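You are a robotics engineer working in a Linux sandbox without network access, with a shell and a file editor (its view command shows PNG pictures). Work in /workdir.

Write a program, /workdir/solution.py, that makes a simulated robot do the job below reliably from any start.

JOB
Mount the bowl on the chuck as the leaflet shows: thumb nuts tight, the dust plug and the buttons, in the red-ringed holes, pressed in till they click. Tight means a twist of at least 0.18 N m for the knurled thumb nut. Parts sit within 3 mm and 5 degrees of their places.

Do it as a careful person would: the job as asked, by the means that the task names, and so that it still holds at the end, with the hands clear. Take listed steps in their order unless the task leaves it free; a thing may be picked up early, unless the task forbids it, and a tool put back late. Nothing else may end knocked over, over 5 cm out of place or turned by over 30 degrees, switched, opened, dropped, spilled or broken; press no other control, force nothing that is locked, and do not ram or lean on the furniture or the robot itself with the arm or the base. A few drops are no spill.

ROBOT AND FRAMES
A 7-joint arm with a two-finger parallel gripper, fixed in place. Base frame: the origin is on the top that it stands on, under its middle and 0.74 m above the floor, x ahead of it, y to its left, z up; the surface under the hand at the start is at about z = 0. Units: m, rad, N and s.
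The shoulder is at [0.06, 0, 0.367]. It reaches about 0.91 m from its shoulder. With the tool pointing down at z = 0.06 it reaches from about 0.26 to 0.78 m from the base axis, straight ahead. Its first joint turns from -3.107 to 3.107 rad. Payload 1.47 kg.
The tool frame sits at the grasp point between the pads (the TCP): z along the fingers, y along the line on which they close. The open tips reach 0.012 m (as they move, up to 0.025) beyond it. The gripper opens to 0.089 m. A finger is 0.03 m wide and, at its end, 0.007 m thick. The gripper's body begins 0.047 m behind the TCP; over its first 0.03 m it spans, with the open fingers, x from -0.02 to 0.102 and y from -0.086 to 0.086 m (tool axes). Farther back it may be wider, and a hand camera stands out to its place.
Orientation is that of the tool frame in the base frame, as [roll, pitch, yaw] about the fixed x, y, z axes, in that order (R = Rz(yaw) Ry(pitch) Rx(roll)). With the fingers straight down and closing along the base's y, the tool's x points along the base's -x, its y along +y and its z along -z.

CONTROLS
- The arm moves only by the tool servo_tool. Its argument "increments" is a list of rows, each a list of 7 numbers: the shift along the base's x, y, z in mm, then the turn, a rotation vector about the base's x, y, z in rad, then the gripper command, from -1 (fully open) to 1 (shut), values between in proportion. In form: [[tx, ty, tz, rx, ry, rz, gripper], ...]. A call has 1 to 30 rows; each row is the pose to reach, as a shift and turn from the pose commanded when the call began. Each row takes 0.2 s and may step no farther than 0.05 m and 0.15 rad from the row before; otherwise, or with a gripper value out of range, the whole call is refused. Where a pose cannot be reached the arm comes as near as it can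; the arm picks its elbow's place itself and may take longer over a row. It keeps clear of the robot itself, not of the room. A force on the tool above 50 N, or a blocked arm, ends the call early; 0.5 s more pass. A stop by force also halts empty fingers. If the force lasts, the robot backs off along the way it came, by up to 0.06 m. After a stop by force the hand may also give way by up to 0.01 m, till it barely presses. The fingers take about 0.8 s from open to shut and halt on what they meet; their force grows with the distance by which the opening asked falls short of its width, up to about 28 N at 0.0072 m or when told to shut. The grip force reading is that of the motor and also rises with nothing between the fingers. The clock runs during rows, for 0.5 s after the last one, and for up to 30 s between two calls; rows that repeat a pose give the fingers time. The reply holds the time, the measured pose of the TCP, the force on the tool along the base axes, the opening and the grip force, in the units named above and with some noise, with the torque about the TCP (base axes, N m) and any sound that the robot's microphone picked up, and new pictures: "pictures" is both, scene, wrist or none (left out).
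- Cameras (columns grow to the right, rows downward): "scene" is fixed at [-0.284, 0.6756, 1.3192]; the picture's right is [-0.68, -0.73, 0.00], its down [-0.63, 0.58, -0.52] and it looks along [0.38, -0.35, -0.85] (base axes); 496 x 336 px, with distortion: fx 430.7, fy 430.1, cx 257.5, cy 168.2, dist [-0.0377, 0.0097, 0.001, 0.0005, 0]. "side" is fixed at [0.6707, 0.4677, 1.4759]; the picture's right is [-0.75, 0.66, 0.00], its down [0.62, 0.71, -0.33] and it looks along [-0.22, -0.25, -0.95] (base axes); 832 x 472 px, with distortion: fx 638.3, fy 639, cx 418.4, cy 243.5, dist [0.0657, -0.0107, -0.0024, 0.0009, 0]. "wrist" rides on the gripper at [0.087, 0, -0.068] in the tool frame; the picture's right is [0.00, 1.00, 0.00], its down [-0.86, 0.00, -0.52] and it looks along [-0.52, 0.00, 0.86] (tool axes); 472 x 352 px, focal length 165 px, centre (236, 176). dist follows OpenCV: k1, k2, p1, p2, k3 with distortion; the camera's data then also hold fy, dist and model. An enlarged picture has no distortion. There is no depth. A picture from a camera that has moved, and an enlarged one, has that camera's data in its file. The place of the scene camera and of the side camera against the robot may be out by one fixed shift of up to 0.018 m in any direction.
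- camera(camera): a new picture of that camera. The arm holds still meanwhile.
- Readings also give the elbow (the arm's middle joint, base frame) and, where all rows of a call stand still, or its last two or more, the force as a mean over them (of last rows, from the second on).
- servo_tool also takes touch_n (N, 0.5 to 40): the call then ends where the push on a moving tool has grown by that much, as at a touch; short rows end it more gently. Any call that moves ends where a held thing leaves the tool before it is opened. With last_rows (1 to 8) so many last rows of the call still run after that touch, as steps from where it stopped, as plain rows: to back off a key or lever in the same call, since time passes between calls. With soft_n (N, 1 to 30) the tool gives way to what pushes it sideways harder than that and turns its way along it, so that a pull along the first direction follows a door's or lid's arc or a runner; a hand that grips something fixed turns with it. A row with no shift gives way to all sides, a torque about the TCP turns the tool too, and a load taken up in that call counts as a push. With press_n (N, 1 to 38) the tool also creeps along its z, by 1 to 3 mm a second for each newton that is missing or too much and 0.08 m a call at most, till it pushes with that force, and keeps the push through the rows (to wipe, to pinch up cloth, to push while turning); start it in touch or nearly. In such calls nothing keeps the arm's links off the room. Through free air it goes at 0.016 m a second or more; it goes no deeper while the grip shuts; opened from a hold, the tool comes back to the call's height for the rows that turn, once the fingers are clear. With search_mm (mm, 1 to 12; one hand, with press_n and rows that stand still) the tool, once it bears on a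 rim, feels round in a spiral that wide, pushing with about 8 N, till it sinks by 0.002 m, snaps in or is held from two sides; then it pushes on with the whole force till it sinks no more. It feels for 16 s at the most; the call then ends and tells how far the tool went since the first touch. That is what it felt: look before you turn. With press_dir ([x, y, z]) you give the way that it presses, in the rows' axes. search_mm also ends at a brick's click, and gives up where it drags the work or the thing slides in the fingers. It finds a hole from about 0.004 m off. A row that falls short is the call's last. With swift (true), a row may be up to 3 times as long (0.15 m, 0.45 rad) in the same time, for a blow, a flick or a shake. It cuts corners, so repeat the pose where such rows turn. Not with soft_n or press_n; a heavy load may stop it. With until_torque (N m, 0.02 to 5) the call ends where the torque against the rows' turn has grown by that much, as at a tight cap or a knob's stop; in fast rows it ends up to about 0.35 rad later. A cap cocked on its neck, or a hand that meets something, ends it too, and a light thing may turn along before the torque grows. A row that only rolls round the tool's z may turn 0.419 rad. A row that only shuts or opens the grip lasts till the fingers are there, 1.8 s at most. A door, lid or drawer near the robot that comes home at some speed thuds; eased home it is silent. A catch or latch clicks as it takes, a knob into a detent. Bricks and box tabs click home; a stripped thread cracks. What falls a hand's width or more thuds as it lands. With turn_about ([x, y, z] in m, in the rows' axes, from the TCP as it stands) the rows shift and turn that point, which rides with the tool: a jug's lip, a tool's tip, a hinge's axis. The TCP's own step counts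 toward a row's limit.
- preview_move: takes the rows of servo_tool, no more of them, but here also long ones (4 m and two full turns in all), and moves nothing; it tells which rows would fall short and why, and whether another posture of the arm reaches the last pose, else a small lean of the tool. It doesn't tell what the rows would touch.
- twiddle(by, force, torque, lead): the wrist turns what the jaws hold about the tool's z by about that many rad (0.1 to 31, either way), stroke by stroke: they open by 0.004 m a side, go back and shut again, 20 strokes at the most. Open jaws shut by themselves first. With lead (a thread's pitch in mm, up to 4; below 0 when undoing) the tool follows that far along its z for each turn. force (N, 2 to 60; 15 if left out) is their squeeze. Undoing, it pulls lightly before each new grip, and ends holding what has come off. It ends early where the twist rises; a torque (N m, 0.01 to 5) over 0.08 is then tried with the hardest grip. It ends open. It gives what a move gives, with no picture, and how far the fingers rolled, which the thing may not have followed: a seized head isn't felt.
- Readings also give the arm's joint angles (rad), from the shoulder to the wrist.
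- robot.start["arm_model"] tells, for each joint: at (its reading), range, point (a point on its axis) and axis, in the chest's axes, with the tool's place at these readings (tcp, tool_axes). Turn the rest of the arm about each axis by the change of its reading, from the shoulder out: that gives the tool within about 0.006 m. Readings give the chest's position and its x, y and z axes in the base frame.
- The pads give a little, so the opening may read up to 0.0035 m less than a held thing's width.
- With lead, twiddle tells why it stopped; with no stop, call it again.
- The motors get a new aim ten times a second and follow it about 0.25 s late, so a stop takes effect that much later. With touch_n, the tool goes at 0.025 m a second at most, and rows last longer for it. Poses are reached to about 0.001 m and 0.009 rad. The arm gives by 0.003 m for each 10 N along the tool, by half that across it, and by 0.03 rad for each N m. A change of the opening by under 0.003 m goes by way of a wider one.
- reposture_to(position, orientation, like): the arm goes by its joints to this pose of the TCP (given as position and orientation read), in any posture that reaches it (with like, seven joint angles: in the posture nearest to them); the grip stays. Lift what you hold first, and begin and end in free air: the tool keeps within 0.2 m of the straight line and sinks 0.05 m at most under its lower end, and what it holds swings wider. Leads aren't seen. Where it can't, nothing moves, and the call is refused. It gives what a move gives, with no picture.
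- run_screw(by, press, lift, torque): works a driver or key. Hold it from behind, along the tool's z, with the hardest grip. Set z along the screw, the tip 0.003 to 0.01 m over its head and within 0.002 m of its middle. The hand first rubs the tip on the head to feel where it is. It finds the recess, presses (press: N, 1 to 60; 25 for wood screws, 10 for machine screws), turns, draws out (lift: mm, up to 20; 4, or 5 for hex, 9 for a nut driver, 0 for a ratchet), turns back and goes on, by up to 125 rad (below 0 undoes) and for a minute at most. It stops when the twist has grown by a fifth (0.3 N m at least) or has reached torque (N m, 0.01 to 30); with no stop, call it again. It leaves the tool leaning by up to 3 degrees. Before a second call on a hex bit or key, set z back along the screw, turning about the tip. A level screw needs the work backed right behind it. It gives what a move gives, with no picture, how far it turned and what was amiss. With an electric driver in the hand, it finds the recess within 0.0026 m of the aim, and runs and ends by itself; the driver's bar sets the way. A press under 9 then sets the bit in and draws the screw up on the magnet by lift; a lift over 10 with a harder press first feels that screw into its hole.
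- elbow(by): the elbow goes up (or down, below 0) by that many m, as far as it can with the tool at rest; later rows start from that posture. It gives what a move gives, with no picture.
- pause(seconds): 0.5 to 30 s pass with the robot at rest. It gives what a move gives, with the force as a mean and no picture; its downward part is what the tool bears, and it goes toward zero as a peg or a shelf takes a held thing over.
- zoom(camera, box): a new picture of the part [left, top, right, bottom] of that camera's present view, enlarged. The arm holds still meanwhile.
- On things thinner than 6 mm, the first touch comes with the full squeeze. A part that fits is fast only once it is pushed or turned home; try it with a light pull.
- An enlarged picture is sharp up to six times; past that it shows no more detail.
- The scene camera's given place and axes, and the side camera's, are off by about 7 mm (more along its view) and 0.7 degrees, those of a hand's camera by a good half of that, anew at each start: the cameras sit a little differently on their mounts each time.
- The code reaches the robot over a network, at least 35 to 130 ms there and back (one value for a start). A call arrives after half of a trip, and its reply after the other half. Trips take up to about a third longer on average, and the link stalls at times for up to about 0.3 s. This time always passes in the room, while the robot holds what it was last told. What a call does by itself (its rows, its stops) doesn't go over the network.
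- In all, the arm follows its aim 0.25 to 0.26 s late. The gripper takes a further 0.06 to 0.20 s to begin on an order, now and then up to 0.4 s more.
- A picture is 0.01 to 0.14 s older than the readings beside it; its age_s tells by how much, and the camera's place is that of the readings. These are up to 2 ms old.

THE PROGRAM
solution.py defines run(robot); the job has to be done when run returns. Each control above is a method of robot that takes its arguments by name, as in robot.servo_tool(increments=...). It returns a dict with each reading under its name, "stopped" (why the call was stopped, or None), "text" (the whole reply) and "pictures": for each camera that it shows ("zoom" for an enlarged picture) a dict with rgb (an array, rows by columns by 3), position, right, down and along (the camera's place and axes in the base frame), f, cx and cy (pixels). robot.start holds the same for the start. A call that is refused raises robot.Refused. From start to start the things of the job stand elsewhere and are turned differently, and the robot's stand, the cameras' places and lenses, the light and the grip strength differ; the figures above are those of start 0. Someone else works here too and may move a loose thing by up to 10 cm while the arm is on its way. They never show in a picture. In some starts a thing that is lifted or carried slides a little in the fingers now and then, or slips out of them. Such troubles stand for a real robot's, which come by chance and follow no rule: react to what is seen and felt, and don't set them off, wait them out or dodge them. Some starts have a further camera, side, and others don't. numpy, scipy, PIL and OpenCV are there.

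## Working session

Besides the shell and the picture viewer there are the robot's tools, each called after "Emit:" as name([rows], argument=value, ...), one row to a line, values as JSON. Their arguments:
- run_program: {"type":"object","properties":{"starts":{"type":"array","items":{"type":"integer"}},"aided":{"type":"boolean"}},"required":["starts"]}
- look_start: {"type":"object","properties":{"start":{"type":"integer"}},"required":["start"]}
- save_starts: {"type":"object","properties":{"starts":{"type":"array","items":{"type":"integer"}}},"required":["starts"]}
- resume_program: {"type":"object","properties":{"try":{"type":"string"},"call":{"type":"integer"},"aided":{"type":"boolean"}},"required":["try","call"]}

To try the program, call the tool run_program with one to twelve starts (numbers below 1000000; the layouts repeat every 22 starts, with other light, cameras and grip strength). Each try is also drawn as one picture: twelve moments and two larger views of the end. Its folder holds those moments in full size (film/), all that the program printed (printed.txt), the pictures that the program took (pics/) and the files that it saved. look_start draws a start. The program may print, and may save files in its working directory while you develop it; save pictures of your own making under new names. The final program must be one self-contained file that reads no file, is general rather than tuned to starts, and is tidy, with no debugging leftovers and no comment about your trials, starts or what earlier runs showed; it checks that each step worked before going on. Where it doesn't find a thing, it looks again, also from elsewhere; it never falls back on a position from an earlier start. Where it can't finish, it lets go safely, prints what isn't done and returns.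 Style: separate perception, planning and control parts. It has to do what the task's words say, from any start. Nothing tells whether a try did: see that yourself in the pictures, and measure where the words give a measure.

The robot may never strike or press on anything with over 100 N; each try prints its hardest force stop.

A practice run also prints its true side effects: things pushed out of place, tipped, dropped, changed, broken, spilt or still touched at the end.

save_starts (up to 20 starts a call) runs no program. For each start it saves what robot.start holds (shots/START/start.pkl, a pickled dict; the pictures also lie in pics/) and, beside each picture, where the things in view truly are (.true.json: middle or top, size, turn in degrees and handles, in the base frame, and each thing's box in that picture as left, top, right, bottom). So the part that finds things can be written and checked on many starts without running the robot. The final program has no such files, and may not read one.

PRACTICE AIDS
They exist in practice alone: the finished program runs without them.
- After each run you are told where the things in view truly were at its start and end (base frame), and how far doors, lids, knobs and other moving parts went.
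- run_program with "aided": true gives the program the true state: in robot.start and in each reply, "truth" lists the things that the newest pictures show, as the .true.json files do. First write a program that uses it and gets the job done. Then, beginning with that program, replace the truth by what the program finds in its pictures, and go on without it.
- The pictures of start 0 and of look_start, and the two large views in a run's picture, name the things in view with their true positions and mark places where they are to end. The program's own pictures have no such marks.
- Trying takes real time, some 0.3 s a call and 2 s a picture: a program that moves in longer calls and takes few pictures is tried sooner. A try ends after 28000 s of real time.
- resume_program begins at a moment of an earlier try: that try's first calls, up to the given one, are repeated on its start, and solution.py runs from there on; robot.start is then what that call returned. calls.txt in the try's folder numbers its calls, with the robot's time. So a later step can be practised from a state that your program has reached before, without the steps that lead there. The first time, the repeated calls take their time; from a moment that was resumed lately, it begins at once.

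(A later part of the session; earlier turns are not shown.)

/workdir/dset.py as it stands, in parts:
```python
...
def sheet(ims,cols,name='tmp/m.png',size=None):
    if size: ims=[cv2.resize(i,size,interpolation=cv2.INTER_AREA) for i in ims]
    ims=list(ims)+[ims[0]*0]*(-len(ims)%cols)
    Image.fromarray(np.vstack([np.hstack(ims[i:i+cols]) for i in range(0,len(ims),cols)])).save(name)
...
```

Emit:
run_program(starts=[108,109,110,111,112,113,114,115,116,117,118,119], aided=false)

```text
start 108: the program ran to its end; ended at 1993 s after 788 calls; force stops 0; side effects: none; picture: runs/043_start108/film.png
truly, at the start (base frame, m): bowl jaw middle [0.242, 0.18, 0.005], turned -103.0 degrees; bowl jaw middle [0.056, 0.284, 0.005], turned 74.0 degrees; bowl jaw middle [0.4, 0.16, 0.005], turned -4.0 degrees; bowl jaw middle [0.449, 0.456, 0.005], turned 1.0 degrees; upturned cherry bowl middle [0.508, -0.332, 0.035], turned 159.0 degrees; red dust plug middle [0.052, -0.344, 0.02], turned 7.0 degrees; knurled thumb nut middle [0.448, -0.049, 0.009], turned 102.0 degrees; rubber button middle [0.227, -0.154, 0.015], turned 132.0 degrees; rubber button middle [0.251, -0.212, 0.009], turned 94.0 degrees; knurled thumb nut middle [0.509, -0.107, 0.009], turned -99.0 degrees; rubber button middle [0.289, -0.223, 0.015], turned 34.0 degrees; rubber button middle [0.101, -0.346, 0.015], turned 162.0 degrees; knurled thumb nut middle [0.469, 0.006, 0.009], turned -173.0 degrees; rubber button middle [0.358, -0.275, 0.015], turned -131.0 degrees; rubber button middle [0.1, -0.45, 0.015], turned 98.0 degrees; knurled thumb nut middle [0.424, -0.194, 0.009], turned -159.0 degrees
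truly, at the end (base frame, m): bowl jaw middle [0.28, -0.099, 0.093], turned 180.0 degrees; bowl jaw middle [0.28, 0.039, 0.093], turned 0.0 degrees; bowl jaw middle [0.349, -0.03, 0.093], turned -90.0 degrees; bowl jaw middle [0.211, -0.03, 0.093], turned 89.0 degrees; upturned cherry bowl middle [0.28, -0.03, 0.133], turned -21.0 degrees; red dust plug middle [0.28, -0.03, 0.088], turned 82.0 degrees; knurled thumb nut middle [0.28, -0.076, 0.107], turned 21.0 degrees; rubber button middle [0.197, -0.064, 0.104], turned 17.0 degrees; rubber button middle [0.315, 0.052, 0.104], turned -96.0 degrees; knurled thumb nut middle [0.234, -0.03, 0.107], turned -135.0 degrees; rubber button middle [0.246, -0.112, 0.104], turned 50.0 degrees; rubber button middle [0.362, 0.004, 0.104], turned -123.0 degrees; knurled thumb nut middle [0.326, -0.03, 0.107], turned 143.0 degrees; rubber button middle [0.362, -0.064, 0.104], turned -103.0 degrees; rubber button middle [0.246, 0.052, 0.104], turned -157.0 degrees; knurled thumb nut middle [0.28, 0.016, 0.107], turned 13.0 degrees
All parts are mounted.

start 109: the program ran to its end; ended at 1815 s after 739 calls; force stops 0; side effects: none; picture: runs/043_start109/film.png
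truly, at the start (base frame, m): bowl jaw middle [0.182, 0.191, 0.005], turned -5.0 degrees; bowl jaw middle [0.241, 0.425, 0.005], turned -116.0 degrees; bowl jaw middle [0.378, 0.154, 0.005], turned -16.0 degrees; bowl jaw middle [0.413, 0.447, 0.005], turned 90.0 degrees; upturned cherry bowl middle [0.485, -0.399, 0.035], turned 8.0 degrees; red dust plug middle [0.047, -0.226, 0.02], turned 46.0 degrees; knurled thumb nut middle [0.542, -0.036, 0.009], turned 106.0 degrees; rubber button middle [0.358, -0.384, 0.015], turned -118.0 degrees; rubber button middle [0.093, -0.254, 0.015], turned 58.0 degrees; knurled thumb nut middle [0.432, -0.13, 0.009], turned 85.0 degrees; rubber button middle [0.092, -0.469, 0.015], turned -79.0 degrees; rubber button middle [0.234, -0.516, 0.015], turned 91.0 degrees; knurled thumb nut middle [0.476, -0.015, 0.009], turned -165.0 degrees; rubber button middle [0.094, -0.308, 0.015], turned 1.0 degrees; rubber button middle [0.412, -0.254, 0.015], turned 155.0 degrees; knurled thumb nut middle [0.574, -0.167, 0.009], turned 16.0 degrees
truly, at the end (base frame, m): bowl jaw middle [0.261, -0.03, 0.093], turned 90.0 degrees; bowl jaw middle [0.399, -0.029, 0.093], turned -89.0 degrees; bowl jaw middle [0.329, -0.099, 0.093], turned 179.0 degrees; bowl jaw middle [0.33, 0.039, 0.093], turned 0.0 degrees; upturned cherry bowl middle [0.33, -0.03, 0.133], turned 53.0 degrees; knurled thumb nut middle [0.376, -0.03, 0.107], turned 174.0 degrees; rubber button middle [0.413, -0.063, 0.104], turned -58.0 degrees; rubber button middle [0.363, -0.112, 0.104], turned 104.0 degrees; knurled thumb nut middle [0.33, -0.076, 0.107], turned 14.0 degrees; rubber button middle [0.248, -0.064, 0.104], turned -4.0 degrees; rubber button middle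 [0.296, 0.052, 0.104], turned -29.0 degrees; knurled thumb nut middle [0.284, -0.03, 0.107], turned 172.0 degrees; rubber button middle [0.411, 0.005, 0.104], turned 92.0 degrees; rubber button middle [0.295, -0.112, 0.104], turned 170.0 degrees; knurled thumb nut middle [0.33, 0.016, 0.107], turned 73.0 degrees; rubber button middle [0.364, 0.052, 0.104], turned 38.0 degrees
All parts are mounted.

start 110: the program ran to its end; ended at 1741 s after 705 calls; force stops 0; side effects: none; picture: runs/043_start110/film.png
truly, at the start (base frame, m): bowl jaw middle [0.204, 0.254, 0.005], turned -17.0 degrees; bowl jaw middle [0.185, 0.52, 0.005], turned 105.0 degrees; bowl jaw middle [0.435, 0.308, 0.005], turned 25.0 degrees; bowl jaw middle [0.383, 0.496, 0.005], turned 95.0 degrees; upturned cherry bowl middle [0.497, -0.313, 0.035], turned -35.0 degrees; red dust plug middle [-0.014, -0.23, 0.02], turned 70.0 degrees; knurled thumb nut middle [0.478, 0.127, 0.009], turned -75.0 degrees; rubber button middle [0.337, -0.069, 0.015], turned -163.0 degrees; rubber button middle [0.506, 0.011, 0.015], turned -42.0 degrees; knurled thumb nut middle [0.53, 0.07, 0.009], turned -31.0 degrees; rubber button middle [0.166, -0.381, 0.015], turned -69.0 degrees; rubber button middle [0.205, -0.433, 0.015], turned 33.0 degrees; knurled thumb nut middle [0.491, -0.064, 0.009], turned -159.0 degrees; rubber button middle [0.145, -0.051, 0.015], turned 46.0 degrees; rubber button middle [0.407, -0.122, 0.015], turned -85.0 degrees; knurled thumb nut middle [0.557, 0.006, 0.009], turned 42.0 degrees
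truly, at the end (base frame, m): bowl jaw middle [0.33, 0.001, 0.093], turned -180.0 degrees; bowl jaw middle [0.261, 0.07, 0.093], turned 90.0 degrees; bowl jaw middle [0.399, 0.069, 0.093], turned -91.0 degrees; bowl jaw middle [0.331, 0.139, 0.093], turned -1.0 degrees; upturned cherry bowl middle [0.329, 0.07, 0.133], turned 10.0 degrees; red dust plug middle [0.33, 0.07, 0.088], turned 160.0 degrees; knurled thumb nut middle [0.33, 0.024, 0.107], turned -153.0 degrees; rubber button middle [0.296, -0.012, 0.104], turned -73.0 degrees; rubber button middle [0.364, -0.012, 0.104], turned -41.0 degrees; knurled thumb nut middle [0.376, 0.07, 0.107], turned -80.0 degrees; rubber button middle [0.297, 0.153, 0.104], turned -24.0 degrees; rubber button middle [0.247, 0.104, 0.104], turned 94.0 degrees; knurled thumb nut middle [0.33, 0.116, 0.107], turned -28.0 degrees; rubber button middle [0.248, 0.036, 0.104], turned 91.0 degrees; rubber button middle [0.411, 0.035, 0.104], turned -55.0 degrees; knurled thumb nut middle [0.284, 0.07, 0.107], turned 82.0 degrees
All parts are mounted.

start 111: the program ran to its end; ended at 1727 s after 677 calls; force stops 0; side effects: none; picture: runs/043_start111/film.png
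truly, at the start (base frame, m): bowl jaw middle [0.224, 0.166, 0.005], turned 123.0 degrees; bowl jaw middle [0.333, 0.393, 0.005], turned -84.0 degrees; bowl jaw middle [0.438, 0.159, 0.005], turned -71.0 degrees; bowl jaw middle [0.486, 0.36, 0.005], turned -1.0 degrees; upturned cherry bowl middle [0.433, -0.341, 0.035], turned -98.0 degrees; red dust plug middle [0.399, -0.202, 0.02], turned -26.0 degrees; knurled thumb nut middle [0.624, -0.31, 0.009], turned -10.0 degrees; rubber button middle [0.458, -0.15, 0.015], turned -125.0 degrees; rubber button middle [0.087, -0.511, 0.015], turned -81.0 degrees; knurled thumb nut middle [0.464, -0.015, 0.009], turned 164.0 degrees; rubber button middle [0.075, -0.324, 0.015], turned 10.0 degrees; rubber button middle [0.305, -0.333, 0.015], turned 102.0 degrees; knurled thumb nut middle [0.355, -0.567, 0.009], turned -19.0 degrees; rubber button middle [0.506, -0.207, 0.015], turned -59.0 degrees; rubber button middle [0.552, -0.283, 0.015], turned 148.0 degrees; knurled thumb nut middle [0.582, -0.212, 0.009], turned 21.0 degrees
truly, at the end (base frame, m): bowl jaw middle [0.329, -0.011, 0.093], turned 1.0 degrees; bowl jaw middle [0.33, -0.149, 0.093], turned -180.0 degrees; bowl jaw middle [0.399, -0.08, 0.093], turned -90.0 degrees; bowl jaw middle [0.261, -0.08, 0.093], turned 90.0 degrees; upturned cherry bowl middle [0.33, -0.08, 0.133], turned -143.0 degrees; red dust plug middle [0.33, -0.08, 0.088], turned -12.0 degrees; knurled thumb nut middle [0.33, -0.034, 0.107], turned -49.0 degrees; rubber button middle [0.412, -0.114, 0.104], turned -126.0 degrees; rubber button middle [0.364, -0.162, 0.104], turned -20.0 degrees; knurled thumb nut middle [0.33, -0.126, 0.107], turned -125.0 degrees; rubber button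 middle [0.248, -0.114, 0.104], turned 70.0 degrees; rubber button middle [0.363, 0.003, 0.104], turned -78.0 degrees; knurled thumb nut middle [0.284, -0.08, 0.107], turned -69.0 degrees; rubber button middle [0.412, -0.046, 0.104], turned -43.0 degrees; rubber button middle [0.248, -0.046, 0.104], turned 162.0 degrees; knurled thumb nut middle [0.376, -0.08, 0.107], turned -44.0 degrees
All parts are mounted.

start 112: the program ran to its end; ended at 1824 s after 785 calls; force stops 0; side effects: none; picture: runs/043_start112/film.png
truly, at the start (base frame, m): bowl jaw middle [0.227, 0.09, 0.005], turned -21.0 degrees; bowl jaw middle [0.212, 0.271, 0.005], turned -150.0 degrees; bowl jaw middle [0.389, 0.083, 0.005], turned -92.0 degrees; bowl jaw middle [0.401, 0.313, 0.005], turned -177.0 degrees; upturned cherry bowl middle [0.388, -0.52, 0.035], turned -85.0 degrees; red dust plug middle [0.385, -0.272, 0.02], turned 43.0 degrees; knurled thumb nut middle [0.42, -0.085, 0.009], turned 160.0 degrees; rubber button middle [0.258, -0.465, 0.015], turned -7.0 degrees; rubber button middle [0.189, -0.327, 0.015], turned 140.0 degrees; knurled thumb nut middle [0.457, -0.374, 0.009], turned -151.0 degrees; rubber button middle [0.375, -0.337, 0.015], turned -109.0 degrees; rubber button middle [0.215, -0.659, 0.015], turned -75.0 degrees; knurled thumb nut middle [0.521, -0.356, 0.009], turned 76.0 degrees; rubber button middle [0.374, -0.404, 0.015], turned -78.0 degrees; rubber button middle [0.026, -0.457, 0.015], turned 10.0 degrees; knurled thumb nut middle [0.583, -0.424, 0.009], turned 139.0 degrees
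truly, at the end (base frame, m): bowl jaw middle [0.28, -0.249, 0.093], turned 180.0 degrees; bowl jaw middle [0.28, -0.111, 0.093], turned 0.0 degrees; bowl jaw middle [0.349, -0.18, 0.093], turned -90.0 degrees; bowl jaw middle [0.211, -0.18, 0.093], turned 90.0 degrees; upturned cherry bowl middle [0.28, -0.18, 0.133], turned -99.0 degrees; red dust plug middle [0.28, -0.18, 0.088], turned 58.0 degrees; knurled thumb nut middle [0.28, -0.226, 0.107], turned -109.0 degrees; rubber button middle [0.362, -0.146, 0.104], turned 143.0 degrees; rubber button middle [0.198, -0.214, 0.104], turned -6.0 degrees; knurled thumb nut middle [0.326, -0.18, 0.107], turned 118.0 degrees; rubber button middle [0.246, -0.262, 0.104], turned -154.0 degrees; rubber button middle [0.198, -0.146, 0.104], turned -135.0 degrees; knurled thumb nut middle [0.28, -0.134, 0.107], turned -123.0 degrees; rubber button middle [0.363, -0.214, 0.104], turned -63.0 degrees; rubber button middle [0.314, -0.098, 0.104], turned 25.0 degrees; knurled thumb nut middle [0.234, -0.18, 0.107], turned 143.0 degrees
All parts are mounted.

start 113: the program ran to its end; ended at 956 s after 741 calls; force stops 0; side effects: none; picture: runs/043_start113/film.png
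truly, at the start (base frame, m): bowl jaw middle [0.124, 0.265, 0.005], turned -33.0 degrees; bowl jaw middle [0.157, 0.489, 0.005], turned -171.0 degrees; bowl jaw middle [0.395, 0.338, 0.005], turned 30.0 degrees; bowl jaw middle [0.462, 0.566, 0.005], turned 128.0 degrees; upturned cherry bowl middle [0.535, -0.318, 0.035], turned -5.0 degrees; red dust plug middle [0.402, -0.126, 0.02], turned 25.0 degrees; knurled thumb nut middle [0.349, -0.272, 0.009], turned 42.0 degrees; rubber button middle [0.334, -0.357, 0.015], turned -179.0 degrees; rubber button middle [0.123, -0.207, 0.015], turned 110.0 degrees; knurled thumb nut middle [0.536, -0.013, 0.009], turned -108.0 degrees; rubber button middle [0.294, -0.417, 0.015], turned 134.0 degrees; rubber button middle [0.493, -0.145, 0.015], turned 124.0 degrees; knurled thumb nut middle [0.411, -0.268, 0.009], turned -133.0 degrees; rubber button middle [0.072, -0.336, 0.015], turned 165.0 degrees; rubber button middle [0.486, 0.06, 0.015], turned 127.0 degrees; knurled thumb nut middle [0.614, -0.157, 0.009], turned 139.0 degrees
truly, at the end (base frame, m): bowl jaw middle [0.142, 0.175, 0.005], turned -15.0 degrees; bowl jaw middle [0.33, 0.139, 0.093], turned 0.0 degrees; bowl jaw middle [0.399, 0.069, 0.093], turned -91.0 degrees; bowl jaw middle [0.261, 0.07, 0.093], turned 90.0 degrees; upturned cherry bowl middle [0.535, -0.318, 0.035], turned -5.0 degrees; red dust plug middle [0.33, 0.07, 0.088], turned 85.0 degrees; knurled thumb nut middle [0.349, -0.272, 0.009], turned 42.0 degrees; rubber button middle [0.334, -0.357, 0.015], turned -179.0 degrees; rubber button middle [0.123, -0.207, 0.015], turned 110.0 degrees; knurled thumb nut middle [0.536, -0.013, 0.009], turned -108.0 degrees; rubber button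 middle [0.294, -0.417, 0.015], turned 134.0 degrees; rubber button middle [0.493, -0.145, 0.015], turned 124.0 degrees; knurled thumb nut middle [0.411, -0.268, 0.009], turned -133.0 degrees; rubber button middle [0.072, -0.336, 0.015], turned 165.0 degrees; rubber button middle [0.486, 0.06, 0.015], turned 127.0 degrees; knurled thumb nut middle [0.614, -0.157, 0.009], turned 139.0 degrees
Stuck: a jaw could not be mounted. Not mounted: jaw (1), thumb nut (4), button (8), bowl (1).

start 114: the program ran to its end; ended at 1891 s after 765 calls; force stops 0; side effects: none; picture: runs/043_start114/film.png
truly, at the start (base frame, m): bowl jaw middle [0.189, 0.222, 0.005], turned -91.0 degrees; bowl jaw middle [0.079, 0.43, 0.005], turned -43.0 degrees; bowl jaw middle [0.406, 0.259, 0.005], turned -137.0 degrees; bowl jaw middle [0.362, 0.437, 0.005], turned -91.0 degrees; upturned cherry bowl middle [0.42, -0.27, 0.035], turned -90.0 degrees; red dust plug middle [0.2, -0.414, 0.02], turned 121.0 degrees; knurled thumb nut middle [0.639, -0.235, 0.009], turned 152.0 degrees; rubber button middle [0.354, -0.128, 0.015], turned -177.0 degrees; rubber button middle [0.052, -0.25, 0.015], turned 88.0 degrees; knurled thumb nut middle [0.493, -0.026, 0.009], turned -97.0 degrees; rubber button middle [0.147, -0.088, 0.015], turned -26.0 degrees; rubber button middle [0.358, -0.083, 0.015], turned 32.0 degrees; knurled thumb nut middle [0.493, 0.037, 0.009], turned 50.0 degrees; rubber button middle [0.267, -0.403, 0.015], turned 90.0 degrees; rubber button middle [0.439, -0.024, 0.009], turned 40.0 degrees; knurled thumb nut middle [0.53, 0.144, 0.009], turned -64.0 degrees
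truly, at the end (base frame, m): bowl jaw middle [0.399, 0.07, 0.093], turned -90.0 degrees; bowl jaw middle [0.261, 0.07, 0.093], turned 90.0 degrees; bowl jaw middle [0.33, 0.001, 0.093], turned 180.0 degrees; bowl jaw middle [0.33, 0.139, 0.093], turned 0.0 degrees; upturned cherry bowl middle [0.331, 0.071, 0.133], turned -105.0 degrees; red dust plug middle [0.33, 0.07, 0.088], turned -134.0 degrees; knurled thumb nut middle [0.284, 0.07, 0.107], turned -45.0 degrees; rubber button middle [0.412, 0.104, 0.104], turned -132.0 degrees; rubber button middle [0.296, 0.152, 0.104], turned -152.0 degrees; knurled thumb nut middle [0.376, 0.07, 0.107], turned -75.0 degrees; rubber button middle [0.248, 0.036, 0.104], turned -158.0 degrees; rubber button middle [0.364, -0.012, 0.104], turned 107.0 degrees; knurled thumb nut middle [0.33, 0.024, 0.107], turned -151.0 degrees; rubber button middle [0.248, 0.104, 0.104], turned 180.0 degrees; rubber button middle [0.296, -0.012, 0.104], turned 125.0 degrees; knurled thumb nut middle [0.33, 0.116, 0.107], turned -132.0 degrees
All parts are mounted.

start 115: the program ran to its end; ended at 1762 s after 724 calls; force stops 0; side effects: none; picture: runs/043_start115/film.png
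truly, at the start (base frame, m): bowl jaw middle [0.241, 0.138, 0.005], turned -11.0 degrees; bowl jaw middle [0.096, 0.382, 0.005], turned 169.0 degrees; bowl jaw middle [0.453, 0.144, 0.005], turned 58.0 degrees; bowl jaw middle [0.382, 0.377, 0.005], turned -66.0 degrees; upturned cherry bowl middle [0.42, -0.37, 0.035], turned -90.0 degrees; red dust plug middle [0.108, -0.404, 0.02], turned -78.0 degrees; knurled thumb nut middle [0.507, -0.137, 0.009], turned -44.0 degrees; rubber button middle [0.486, -0.206, 0.015], turned 3.0 degrees; rubber button middle [0.229, -0.529, 0.015], turned -92.0 degrees; knurled thumb nut middle [0.372, -0.489, 0.009], turned -119.0 degrees; rubber button middle [0.5, -0.078, 0.015], turned -50.0 degrees; rubber button middle [0.436, -0.191, 0.015], turned -9.0 degrees; knurled thumb nut middle [0.455, -0.145, 0.009], turned -116.0 degrees; rubber button middle [0.312, -0.306, 0.009], turned -78.0 degrees; rubber button middle [0.277, -0.162, 0.009], turned -7.0 degrees; knurled thumb nut middle [0.554, -0.192, 0.009], turned -63.0 degrees
truly, at the end (base frame, m): bowl jaw middle [0.33, -0.099, 0.093], turned -180.0 degrees; bowl jaw middle [0.261, -0.03, 0.093], turned 90.0 degrees; bowl jaw middle [0.399, -0.03, 0.093], turned -90.0 degrees; bowl jaw middle [0.329, 0.039, 0.093], turned 1.0 degrees; upturned cherry bowl middle [0.33, -0.03, 0.133], turned -135.0 degrees; red dust plug middle [0.33, -0.03, 0.088], turned 43.0 degrees; knurled thumb nut middle [0.376, -0.03, 0.107], turned -140.0 degrees; rubber button middle [0.412, 0.004, 0.104], turned 33.0 degrees; rubber button middle [0.248, -0.064, 0.104], turned -92.0 degrees; knurled thumb nut middle [0.284, -0.03, 0.107], turned 41.0 degrees; rubber button middle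 [0.364, -0.112, 0.104], turned -66.0 degrees; rubber button middle [0.413, -0.064, 0.104], turned 6.0 degrees; knurled thumb nut middle [0.33, -0.076, 0.107], turned -151.0 degrees; rubber button middle [0.295, 0.052, 0.104], turned 2.0 degrees; rubber button middle [0.296, -0.112, 0.104], turned -103.0 degrees; knurled thumb nut middle [0.33, 0.016, 0.107], turned -104.0 degrees
All parts are mounted.

start 116: the program ran to its end; ended at 1919 s after 800 calls; force stops 0; side effects: none; picture: runs/043_start116/film.png
truly, at the start (base frame, m): bowl jaw middle [0.158, 0.303, 0.005], turned 38.0 degrees; bowl jaw middle [0.185, 0.538, 0.005], turned -18.0 degrees; bowl jaw middle [0.39, 0.382, 0.005], turned 176.0 degrees; bowl jaw middle [0.381, 0.571, 0.005], turned -55.0 degrees; upturned cherry bowl middle [0.407, -0.17, 0.035], turned -88.0 degrees; red dust plug middle [0.511, 0.261, 0.02], turned -161.0 degrees; knurled thumb nut middle [0.151, 0.033, 0.009], turned -172.0 degrees; rubber button middle [0.074, -0.26, 0.015], turned 128.0 degrees; rubber button middle [0.534, -0.003, 0.015], turned -70.0 degrees; knurled thumb nut middle [0.459, 0.234, 0.009], turned 21.0 degrees; rubber button middle [0.346, -0.028, 0.015], turned -131.0 degrees; rubber button middle [0.311, -0.297, 0.015], turned 89.0 degrees; knurled thumb nut middle [0.417, 0.051, 0.009], turned -71.0 degrees; rubber button middle [0.358, -0.312, 0.015], turned 6.0 degrees; rubber button middle [0.533, -0.183, 0.015], turned -18.0 degrees; knurled thumb nut middle [0.643, 0.022, 0.009], turned -48.0 degrees
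truly, at the end (base frame, m): bowl jaw middle [0.399, 0.168, 0.093], turned -93.0 degrees; bowl jaw middle [0.261, 0.17, 0.093], turned 90.0 degrees; bowl jaw middle [0.33, 0.239, 0.093], turned 0.0 degrees; bowl jaw middle [0.331, 0.101, 0.093], turned -179.0 degrees; upturned cherry bowl middle [0.33, 0.171, 0.133], turned -28.0 degrees; red dust plug middle [0.33, 0.17, 0.088], turned -146.0 degrees; knurled thumb nut middle [0.33, 0.124, 0.107], turned -86.0 degrees; rubber button middle [0.365, 0.088, 0.104], turned -127.0 degrees; rubber button middle [0.414, 0.202, 0.104], turned -40.0 degrees; knurled thumb nut middle [0.33, 0.216, 0.107], turned -38.0 degrees; rubber button middle [0.411, 0.134, 0.104], turned -152.0 degrees; rubber button middle [0.248, 0.136, 0.104], turned -31.0 degrees; knurled thumb nut middle [0.284, 0.17, 0.107], turned 128.0 degrees; rubber button middle [0.297, 0.087, 0.104], turned 66.0 degrees; rubber button middle [0.296, 0.252, 0.104], turned 57.0 degrees; knurled thumb nut middle [0.376, 0.17, 0.107], turned -25.0 degrees
All parts are mounted.

start 117: the program ran to its end; ended at 1935 s after 875 calls; force stops 0; side effects: none; picture: runs/043_start117/film.png
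truly, at the start (base frame, m): bowl jaw middle [0.178, 0.312, 0.005], turned 28.0 degrees; bowl jaw middle [0.158, 0.497, 0.005], turned 158.0 degrees; bowl jaw middle [0.365, 0.357, 0.005], turned -1.0 degrees; bowl jaw middle [0.456, 0.553, 0.005], turned -98.0 degrees; upturned cherry bowl middle [0.564, -0.326, 0.035], turned -117.0 degrees; red dust plug middle [0.216, -0.064, 0.013], turned 153.0 degrees; knurled thumb nut middle [0.451, 0.174, 0.009], turned 9.0 degrees; rubber button middle [0.396, -0.277, 0.015], turned 81.0 degrees; knurled thumb nut middle [0.465, -0.07, 0.009], turned 25.0 degrees; rubber button middle [0.435, -0.183, 0.015], turned -145.0 degrees; rubber button middle [0.213, -0.008, 0.015], turned -137.0 degrees; knurled thumb nut middle [0.387, 0.226, 0.009], turned -91.0 degrees; rubber button middle [0.137, -0.233, 0.015], turned -48.0 degrees; rubber button middle [0.36, -0.113, 0.015], turned 164.0 degrees; knurled thumb nut middle [0.548, 0.015, 0.009], turned 83.0 degrees; rubber button middle [0.351, -0.267, 0.015], turned 71.0 degrees
truly, at the end (base frame, m): bowl jaw middle [0.399, 0.071, 0.093], turned -89.0 degrees; bowl jaw middle [0.261, 0.069, 0.093], turned 91.0 degrees; bowl jaw middle [0.33, 0.139, 0.093], turned 0.0 degrees; bowl jaw middle [0.329, 0.001, 0.093], turned 178.0 degrees; upturned cherry bowl middle [0.564, -0.326, 0.035], turned -117.0 degrees; red dust plug middle [0.33, 0.07, 0.088], turned -96.0 degrees; knurled thumb nut middle [0.33, 0.024, 0.107], turned 95.0 degrees; rubber button middle [0.248, 0.035, 0.104], turned -178.0 degrees; rubber button middle [0.295, 0.152, 0.104], turned -144.0 degrees; knurled thumb nut middle [0.33, 0.116, 0.107], turned 95.0 degrees; rubber button middle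 [0.411, 0.105, 0.104], turned -115.0 degrees; rubber button middle [0.294, -0.012, 0.104], turned -24.0 degrees; knurled thumb nut middle [0.376, 0.07, 0.107], turned 175.0 degrees; rubber button middle [0.267, -0.355, 0.027], turned 1.0 degrees; rubber button middle [0.413, 0.037, 0.104], turned -166.0 degrees; knurled thumb nut middle [0.284, 0.07, 0.107], turned 45.0 degrees
Stuck: a button could not be mounted. Not mounted: button (1), bowl (1).

start 118: the program ran to its end; ended at 2001 s after 943 calls; force stops 0; side effects: none; picture: runs/043_start118/film.png
truly, at the start (base frame, m): bowl jaw middle [0.282, 0.153, 0.005], turned 19.0 degrees; bowl jaw middle [0.211, 0.422, 0.005], turned 143.0 degrees; bowl jaw middle [0.473, 0.136, 0.005], turned -77.0 degrees; bowl jaw middle [0.42, 0.34, 0.005], turned 102.0 degrees; upturned cherry bowl middle [0.47, -0.488, 0.035], turned -46.0 degrees; red dust plug middle [0.225, -0.549, 0.02], turned -68.0 degrees; knurled thumb nut middle [0.479, -0.138, 0.009], turned -122.0 degrees; rubber button middle [0.254, -0.234, 0.015], turned 76.0 degrees; rubber button middle [0.35, -0.221, 0.015], turned 165.0 degrees; knurled thumb nut middle [0.329, -0.47, 0.009], turned 172.0 degrees; rubber button middle [0.595, -0.225, 0.015], turned -78.0 degrees; knurled thumb nut middle [0.637, -0.28, 0.009], turned 170.0 degrees; rubber button middle [0.589, -0.333, 0.015], turned 156.0 degrees; knurled thumb nut middle [0.55, -0.085, 0.009], turned 11.0 degrees; rubber button middle [0.08, -0.343, 0.015], turned -25.0 degrees; rubber button middle [0.159, -0.42, 0.009], turned 112.0 degrees
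truly, at the end (base frame, m): bowl jaw middle [0.33, -0.011, 0.093], turned 0.0 degrees; bowl jaw middle [0.399, -0.08, 0.093], turned -90.0 degrees; bowl jaw middle [0.261, -0.08, 0.093], turned 90.0 degrees; bowl jaw middle [0.33, -0.149, 0.093], turned 180.0 degrees; upturned cherry bowl middle [0.33, -0.08, 0.133], turned -31.0 degrees; rubber button middle [0.364, -0.162, 0.104], turned 71.0 degrees; rubber button middle [0.296, -0.162, 0.104], turned -134.0 degrees; rubber button middle [0.412, -0.046, 0.104], turned -48.0 degrees; rubber button middle [0.413, -0.114, 0.104], turned 27.0 degrees; knurled thumb nut middle [0.33, -0.034, 0.107], turned 92.0 degrees; rubber button middle [0.296, 0.002, 0.104], turned -174.0 degrees; rubber button middle [0.248, -0.114, 0.104], turned 76.0 degrees; knurled thumb nut middle [0.376, -0.08, 0.107], turned 112.0 degrees; rubber button middle [0.364, 0.002, 0.104], turned 65.0 degrees; rubber button middle [0.248, -0.046, 0.104], turned 84.0 degrees; peg board middle [0.235, -0.38, 0.009], turned -90.0 degrees
All parts are mounted.

start 119: the program ran to its end; ended at 1709 s after 704 calls; force stops 0; side effects: none; picture: runs/043_start119/film.png
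truly, at the start (base frame, m): bowl jaw middle [0.248, 0.172, 0.005], turned 8.0 degrees; bowl jaw middle [0.182, 0.315, 0.005], turned -172.0 degrees; bowl jaw middle [0.442, 0.118, 0.005], turned 62.0 degrees; bowl jaw middle [0.438, 0.304, 0.005], turned -30.0 degrees; upturned cherry bowl middle [0.524, -0.518, 0.035], turned 75.0 degrees; red dust plug middle [0.512, -0.183, 0.02], turned 163.0 degrees; knurled thumb nut middle [0.135, -0.407, 0.009], turned -112.0 degrees; rubber button middle [0.019, -0.481, 0.015], turned 175.0 degrees; rubber button middle [0.202, -0.583, 0.015], turned 126.0 degrees; knurled thumb nut middle [0.52, -0.079, 0.009], turned 98.0 degrees; rubber button middle [0.129, -0.554, 0.015], turned 32.0 degrees; rubber button middle [0.132, -0.228, 0.015], turned 167.0 degrees; knurled thumb nut middle [0.496, -0.389, 0.009], turned 115.0 degrees; rubber button middle [0.562, -0.291, 0.015], turned -91.0 degrees; rubber button middle [0.317, -0.224, 0.009], turned 175.0 degrees; knurled thumb nut middle [0.59, -0.223, 0.009], turned -31.0 degrees
truly, at the end (base frame, m): bowl jaw middle [0.399, -0.08, 0.093], turned -90.0 degrees; bowl jaw middle [0.261, -0.08, 0.093], turned 90.0 degrees; bowl jaw middle [0.33, -0.149, 0.093], turned 180.0 degrees; bowl jaw middle [0.33, -0.011, 0.093], turned -1.0 degrees; upturned cherry bowl middle [0.33, -0.081, 0.133], turned 180.0 degrees; knurled thumb nut middle [0.284, -0.08, 0.107], turned 65.0 degrees; rubber button middle [0.297, 0.002, 0.104], turned -95.0 degrees; rubber button middle [0.247, -0.114, 0.104], turned 81.0 degrees; knurled thumb nut middle [0.33, -0.126, 0.107], turned -24.0 degrees; rubber button middle [0.247, -0.046, 0.104], turned -88.0 degrees; rubber button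 middle [0.364, -0.162, 0.104], turned -148.0 degrees; knurled thumb nut middle [0.33, -0.034, 0.107], turned -145.0 degrees; rubber button middle [0.412, -0.046, 0.104], turned -61.0 degrees; rubber button middle [0.295, -0.162, 0.104], turned -41.0 degrees; knurled thumb nut middle [0.376, -0.08, 0.107], turned 81.0 degrees; rubber button middle [0.365, 0.002, 0.104], turned -52.0 degrees
All parts are mounted.
```

View /workdir/runs/043_start113/film.png

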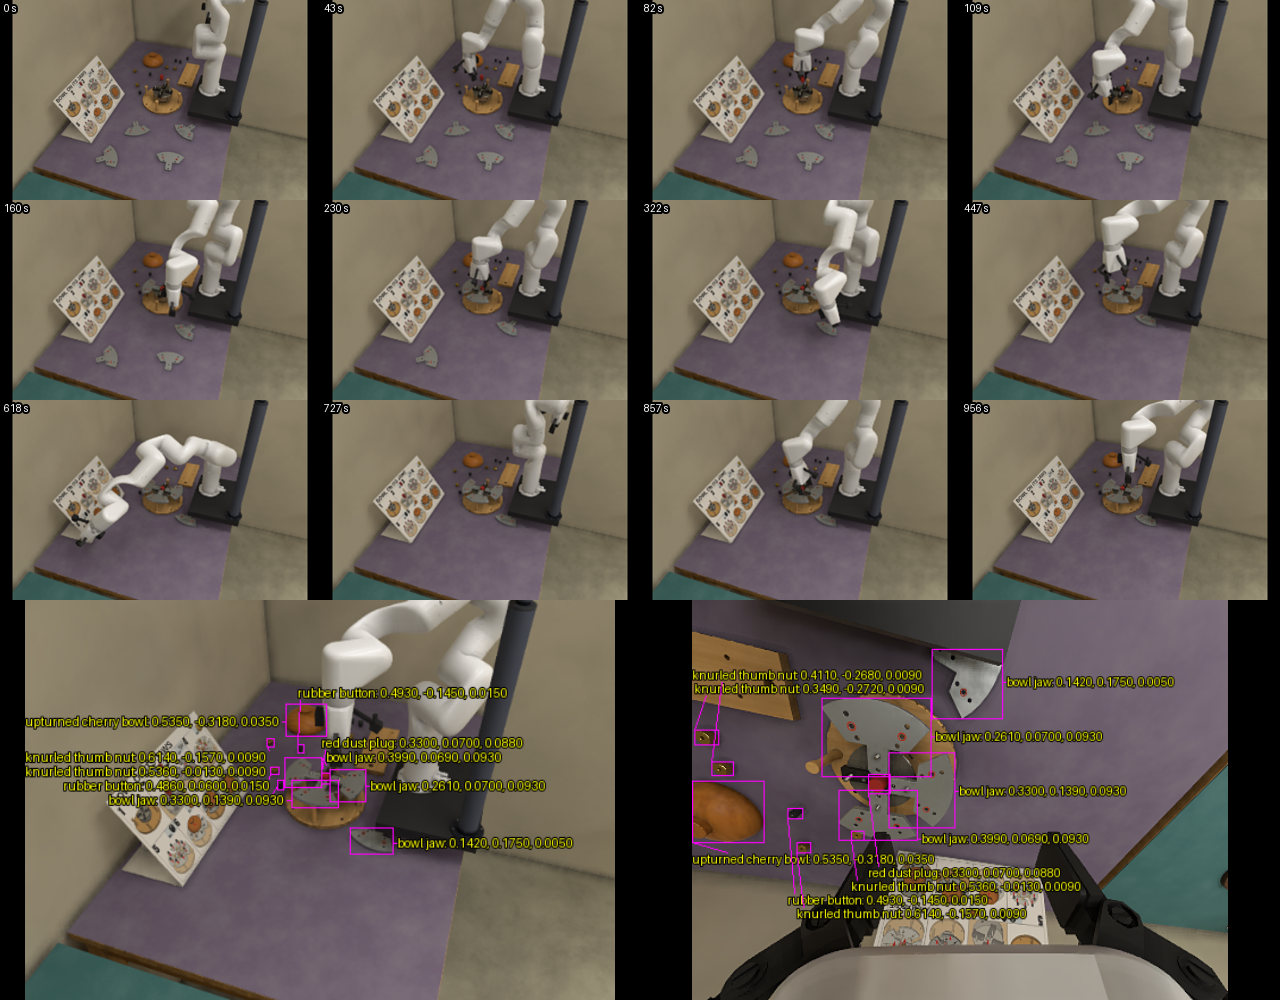

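View /workdir/runs/043_start117/film.png

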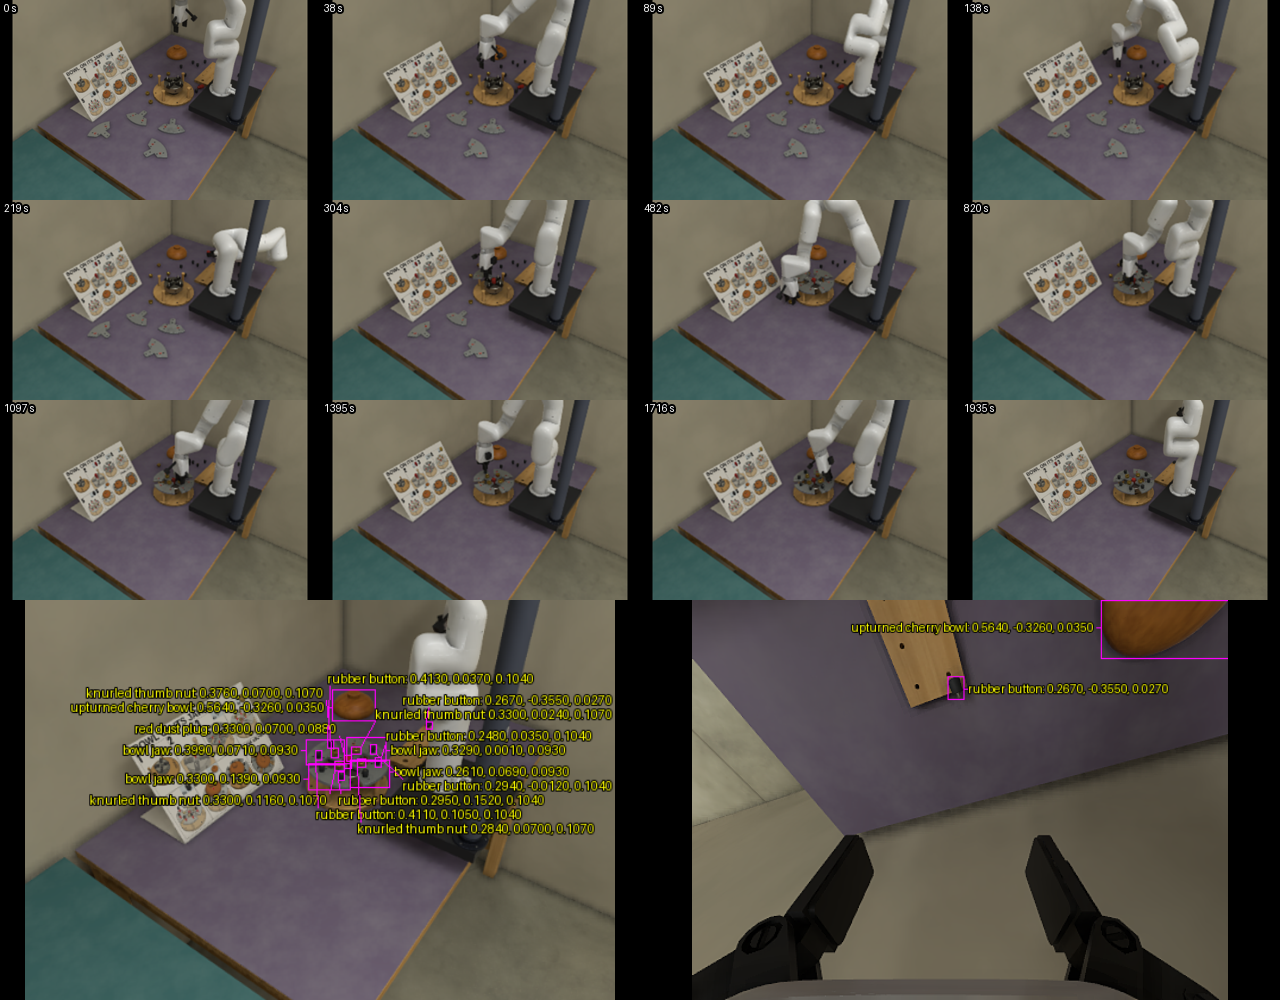

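```bash
cd /workdir; md5sum solution.py; ls runs/043_start113 runs/043_start113/film; ls runs/043_start113/pics | wc -l; cat pics.py; awk '{printf "%s:%s ", $1, substr($4,1,4)} END {print ""}' runs/043_start113/calls.txt | cut -c1-3500
```

```text
3b552d87c1ab197b9e52f0437a23f282  solution.py
runs/043_start113:
calls.txt
film
film.png
pics
printed.txt
solution.py

runs/043_start113/film:
00_0s.png
01_43s.png
02_82s.png
03_109s.png
04_160s.png
05_230s.png
06_322s.png
07_447s.png
08_618s.png
09_727s.png
10_857s.png
11_956s.png
764
import sys,glob,re
from dset import *
def zoomfiles(run):
    calls=[int(l.split()[0]) for l in open(f'runs/{run}/log.txt') if ' zoom ' in l[:12]]
    files=sorted(glob.glob(f'runs/{run}/pics/*_zoom.png'),key=lambda f:int(f.split('/')[-1].split('_')[0]))
    assert len(calls)==len(files),(len(calls),len(files))
    return dict(zip(calls,files))
if __name__=='__main__':
    ims=[]
    for a in sys.argv[1:]:
        if '_' in a: Z=zoomfiles(a); continue
        c=int(a); c=min(k for k in Z if k>=c)
        im=np.array(Image.open(Z[c]).convert('RGB')); cv2.putText(im,str(c),(5,22),0,.7,(0,255,0),2); ims.append(im)
    sheet(ims,4,size=(378,282))
1:serv 2:repo 3:zoom 4:zoom 5:repo 6:zoom 7:zoom 8:repo 9:zoom 10:zoom 11:repo 12:zoom 13:zoom 14:repo 15:zoom 16:zoom 17:repo 18:zoom 19:zoom 20:repo 21:zoom 22:zoom 23:repo 24:zoom 25:zoom 26:repo 27:zoom 28:zoom 29:repo 30:zoom 31:repo 32:zoom 33:repo 34:zoom 35:repo 36:zoom 37:repo 38:zoom 39:repo 40:zoom 41:repo 42:zoom 43:zoom 44:repo 45:repo 46:zoom 47:zoom 48:repo 49:zoom 50:zoom 51:repo 52:zoom 53:zoom 54:repo 55:zoom 56:zoom 57:repo 58:zoom 59:zoom 60:serv 61:repo 62:prev 63:zoom 64:serv 65:serv 66:serv 67:serv 68:serv 69:repo 70:prev 71:serv 72:serv 73:serv 74:serv 75:zoom 76:serv 77:repo 78:prev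 79:serv 80:serv 81:serv 82:repo 83:serv 84:zoom 85:zoom 86:repo 87:zoom 88:zoom 89:serv 90:repo 91:prev 92:zoom 93:serv 94:serv 95:serv 96:serv 97:serv 98:zoom 99:repo 100:prev 101:zoom 102:serv 103:serv 104:serv 105:serv 106:serv 107:repo 108:serv 109:zoom 110:repo 111:zoom 112:zoom 113:repo 114:zoom 115:zoom 116:serv 117:repo 118:prev 119:serv 120:serv 121:serv 122:serv 123:serv 124:repo 125:serv 126:zoom 127:repo 128:zoom 129:zoom 130:repo 131:zoom 132:zoom 133:serv 134:repo 135:prev 136:zoom 137:serv 138:serv 139:serv 140:serv 141:serv 142:zoom 143:repo 144:prev 145:zoom 146:serv 147:serv 148:serv 149:serv 150:serv 151:repo 152:serv 153:zoom 154:repo 155:zoom 156:zoom 157:repo 158:zoom 159:zoom 160:serv 161:repo 162:prev 163:zoom 164:serv 165:serv 166:serv 167:serv 168:serv 169:zoom 170:repo 171:repo 172:repo 173:repo 174:repo 175:repo 176:repo 177:repo 178:prev 179:zoom 180:serv 181:serv 182:serv 183:serv 184:serv 185:repo 186:repo 187:serv 188:zoom 189:repo 190:zoom 191:zoom 192:repo 193:zoom 194:zoom 195:repo 196:zoom 197:repo 198:zoom 199:zoom 200:repo 201:zoom 202:zoom 203:serv 204:serv 205:repo 206:prev 207:serv 208:serv 209:serv 210:serv 211:serv 212:repo 213:serv 214:zoom 215:repo 216:zoom 217:zoom 218:repo 219:zoom 220:zoom 221:serv 222:repo 223:prev 224:serv 225:serv 226:serv 227:serv 228:serv 229:repo 230:serv 231:zoom 232:repo 233:zoom 234:zoom 235:repo 236:zoom 237:zoom 238:serv 239:repo 240:prev 241:serv 242:serv 243:serv 244:serv 245:serv 246:repo 247:repo 248:serv 249:zoom 250:repo 251:zoom 252:zoom 253:repo 254:repo 255:zoom 256:zoom 257:serv 258:repo 259:zoom 260:repo 261:zoom 262:repo 263:zoom 264:repo 265:repo 266:repo 267:zoom 268:repo 269:zoom 270:zoom 271:repo 272:zoom 273:zoom 274:repo 275:zoom 276:zoom 277:repo 278:zoom 279:zoom 280:repo 281:zoom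 282:zoom 283:repo 284:zoom 285:zoom 286:repo 287:zoom 288:zoom 289:repo 290:zoom 291:zoom 292:repo 293:zoom 294:zoom 295:repo 296:zoom 297:zoom 298:repo 299:zoom 300:zoom 301:serv 302:repo 303:zoom 304:repo 305:zoom 306:repo 307:zoom 308:repo 309:zoom 310:repo 311:repo 312:zoom 313:zoom 314:repo 315:zoom 316:zoom 317:repo 318:zoom 319:zoom 320:repo 321:zoom 322:zoom 323:repo 324:zoom 325:zoom 326:repo 327:zoom 328:zoom 329:repo 330:zoom 331:zoom 332:repo 333:zoom 334:zoom 335:repo 336:zoom 337:zoom 338:repo 339:zoom 340:zoom 341:repo 342:zoom 343:zoom 344:repo 345:zoom 346:repo 347:zoom 348:repo 349:zoom 350:repo 351:zoom 352:repo 353:zoom 354:repo 355:repo 356:zoom 357:zoom 358:repo 359:zoom 360:zoom 361:repo 362:zoom 363:zoom 364:repo 365:zoom 366:zoom 367:repo 368:zoom 369:zoom 370:repo 371:zoom 372:zoom 373:repo 374:zoom 375:zoom 376:repo 377:zoom 378:zoom 379:repo 380:zoom 381:zoom 382:repo 383:zoom 384:zoom 385:repo 386:zoom 387:zoom 388:serv 389:repo 390:zoom 391:repo 392:zoom 393:repo 394:zoom 395:repo 396:zoom 397:repo 398:repo 399:zoom 400:zoom 401:repo
```

```bash
cd /workdir && cat > pics2.py <<'EOF'
import sys,glob
from dset import *
def zoomfiles(run):
    calls=[int(l.split()[0]) for l in open(f'runs/{run}/calls.txt') if 'zoom' in l and l[0].isdigit()]
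    files=sorted(glob.glob(f'runs/{run}/pics/*_zoom.png'),key=lambda f:int(f.split('/')[-1].split('_')[0]))
    assert len(calls)==len(files),(len(calls),len(files))
    return dict(zip(calls,files))
if __name__=='__main__':
    ims=[]
    for a in sys.argv[1:]:
        if '_' in a: Z=zoomfiles(a); continue
        c=int(a); c=min(k for k in Z if k>=c)
        im=np.array(Image.open(Z[c]).convert('RGB')); cv2.putText(im,str(c),(5,22),0,.7,(0,255,0),2); ims.append(im)
    sheet(ims,4,size=(378,282))
EOF
python pics2.py 043_start113 14 190 193 194 196 198 201 214 216 231 233 250; awk '$1>640{printf "%s:%s ", $1, substr($4,1,2)} END {print ""}' runs/043_start117/calls.txt | cut -c1-2500
```

```text
641:pr 642:se 643:se 644:se 645:re 646:se 647:zo 648:zo 649:re 650:zo 651:zo 652:se 653:re 654:zo 655:re 656:zo 657:zo 658:re 659:re 660:zo 661:zo 662:se 663:re 664:re 665:pr 666:zo 667:se 668:se 669:se 670:se 671:se 672:re 673:pr 674:se 675:se 676:se 677:se 678:se 679:zo 680:se 681:re 682:re 683:pr 684:se 685:se 686:se 687:re 688:re 689:se 690:zo 691:se 692:re 693:zo 694:re 695:zo 696:zo 697:re 698:zo 699:zo 700:se 701:re 702:pr 703:zo 704:se 705:se 706:se 707:se 708:se 709:re 710:pr 711:se 712:se 713:se 714:se 715:se 716:zo 717:se 718:re 719:pr 720:se 721:se 722:se 723:re 724:se 725:zo 726:zo 727:re 728:re 729:zo 730:zo 731:se 732:re 733:zo 734:re 735:zo 736:zo 737:re 738:zo 739:zo 740:se 741:re 742:zo 743:re 744:zo 745:zo 746:re 747:zo 748:zo 749:se 750:re 751:zo 752:re 753:zo 754:zo 755:re 756:zo 757:zo 758:se 759:re 760:zo 761:re 762:zo 763:zo 764:re 765:zo 766:zo 767:se 768:re 769:zo 770:re 771:zo 772:zo 773:re 774:zo 775:zo 776:se 777:re 778:zo 779:re 780:zo 781:zo 782:re 783:zo 784:zo 785:se 786:re 787:zo 788:re 789:zo 790:zo 791:re 792:zo 793:zo 794:se 795:re 796:zo 797:re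 798:zo 799:zo 800:re 801:zo 802:zo 803:se 804:re 805:zo 806:re 807:zo 808:zo 809:re 810:zo 811:zo 812:se 813:re 814:zo 815:re 816:zo 817:zo 818:re 819:zo 820:zo 821:se 822:re 823:zo 824:re 825:zo 826:zo 827:re 828:zo 829:zo 830:se 831:re 832:zo 833:re 834:zo 835:zo 836:re 837:zo 838:zo 839:se 840:re 841:zo 842:re 843:zo 844:zo 845:re 846:zo 847:zo 848:se 849:re 850:zo 851:re 852:zo 853:zo 854:re 855:zo 856:zo 857:se 858:re 859:zo 860:re 861:zo 862:zo 863:re 864:zo 865:zo 866:se 867:re 868:zo 869:se 
```

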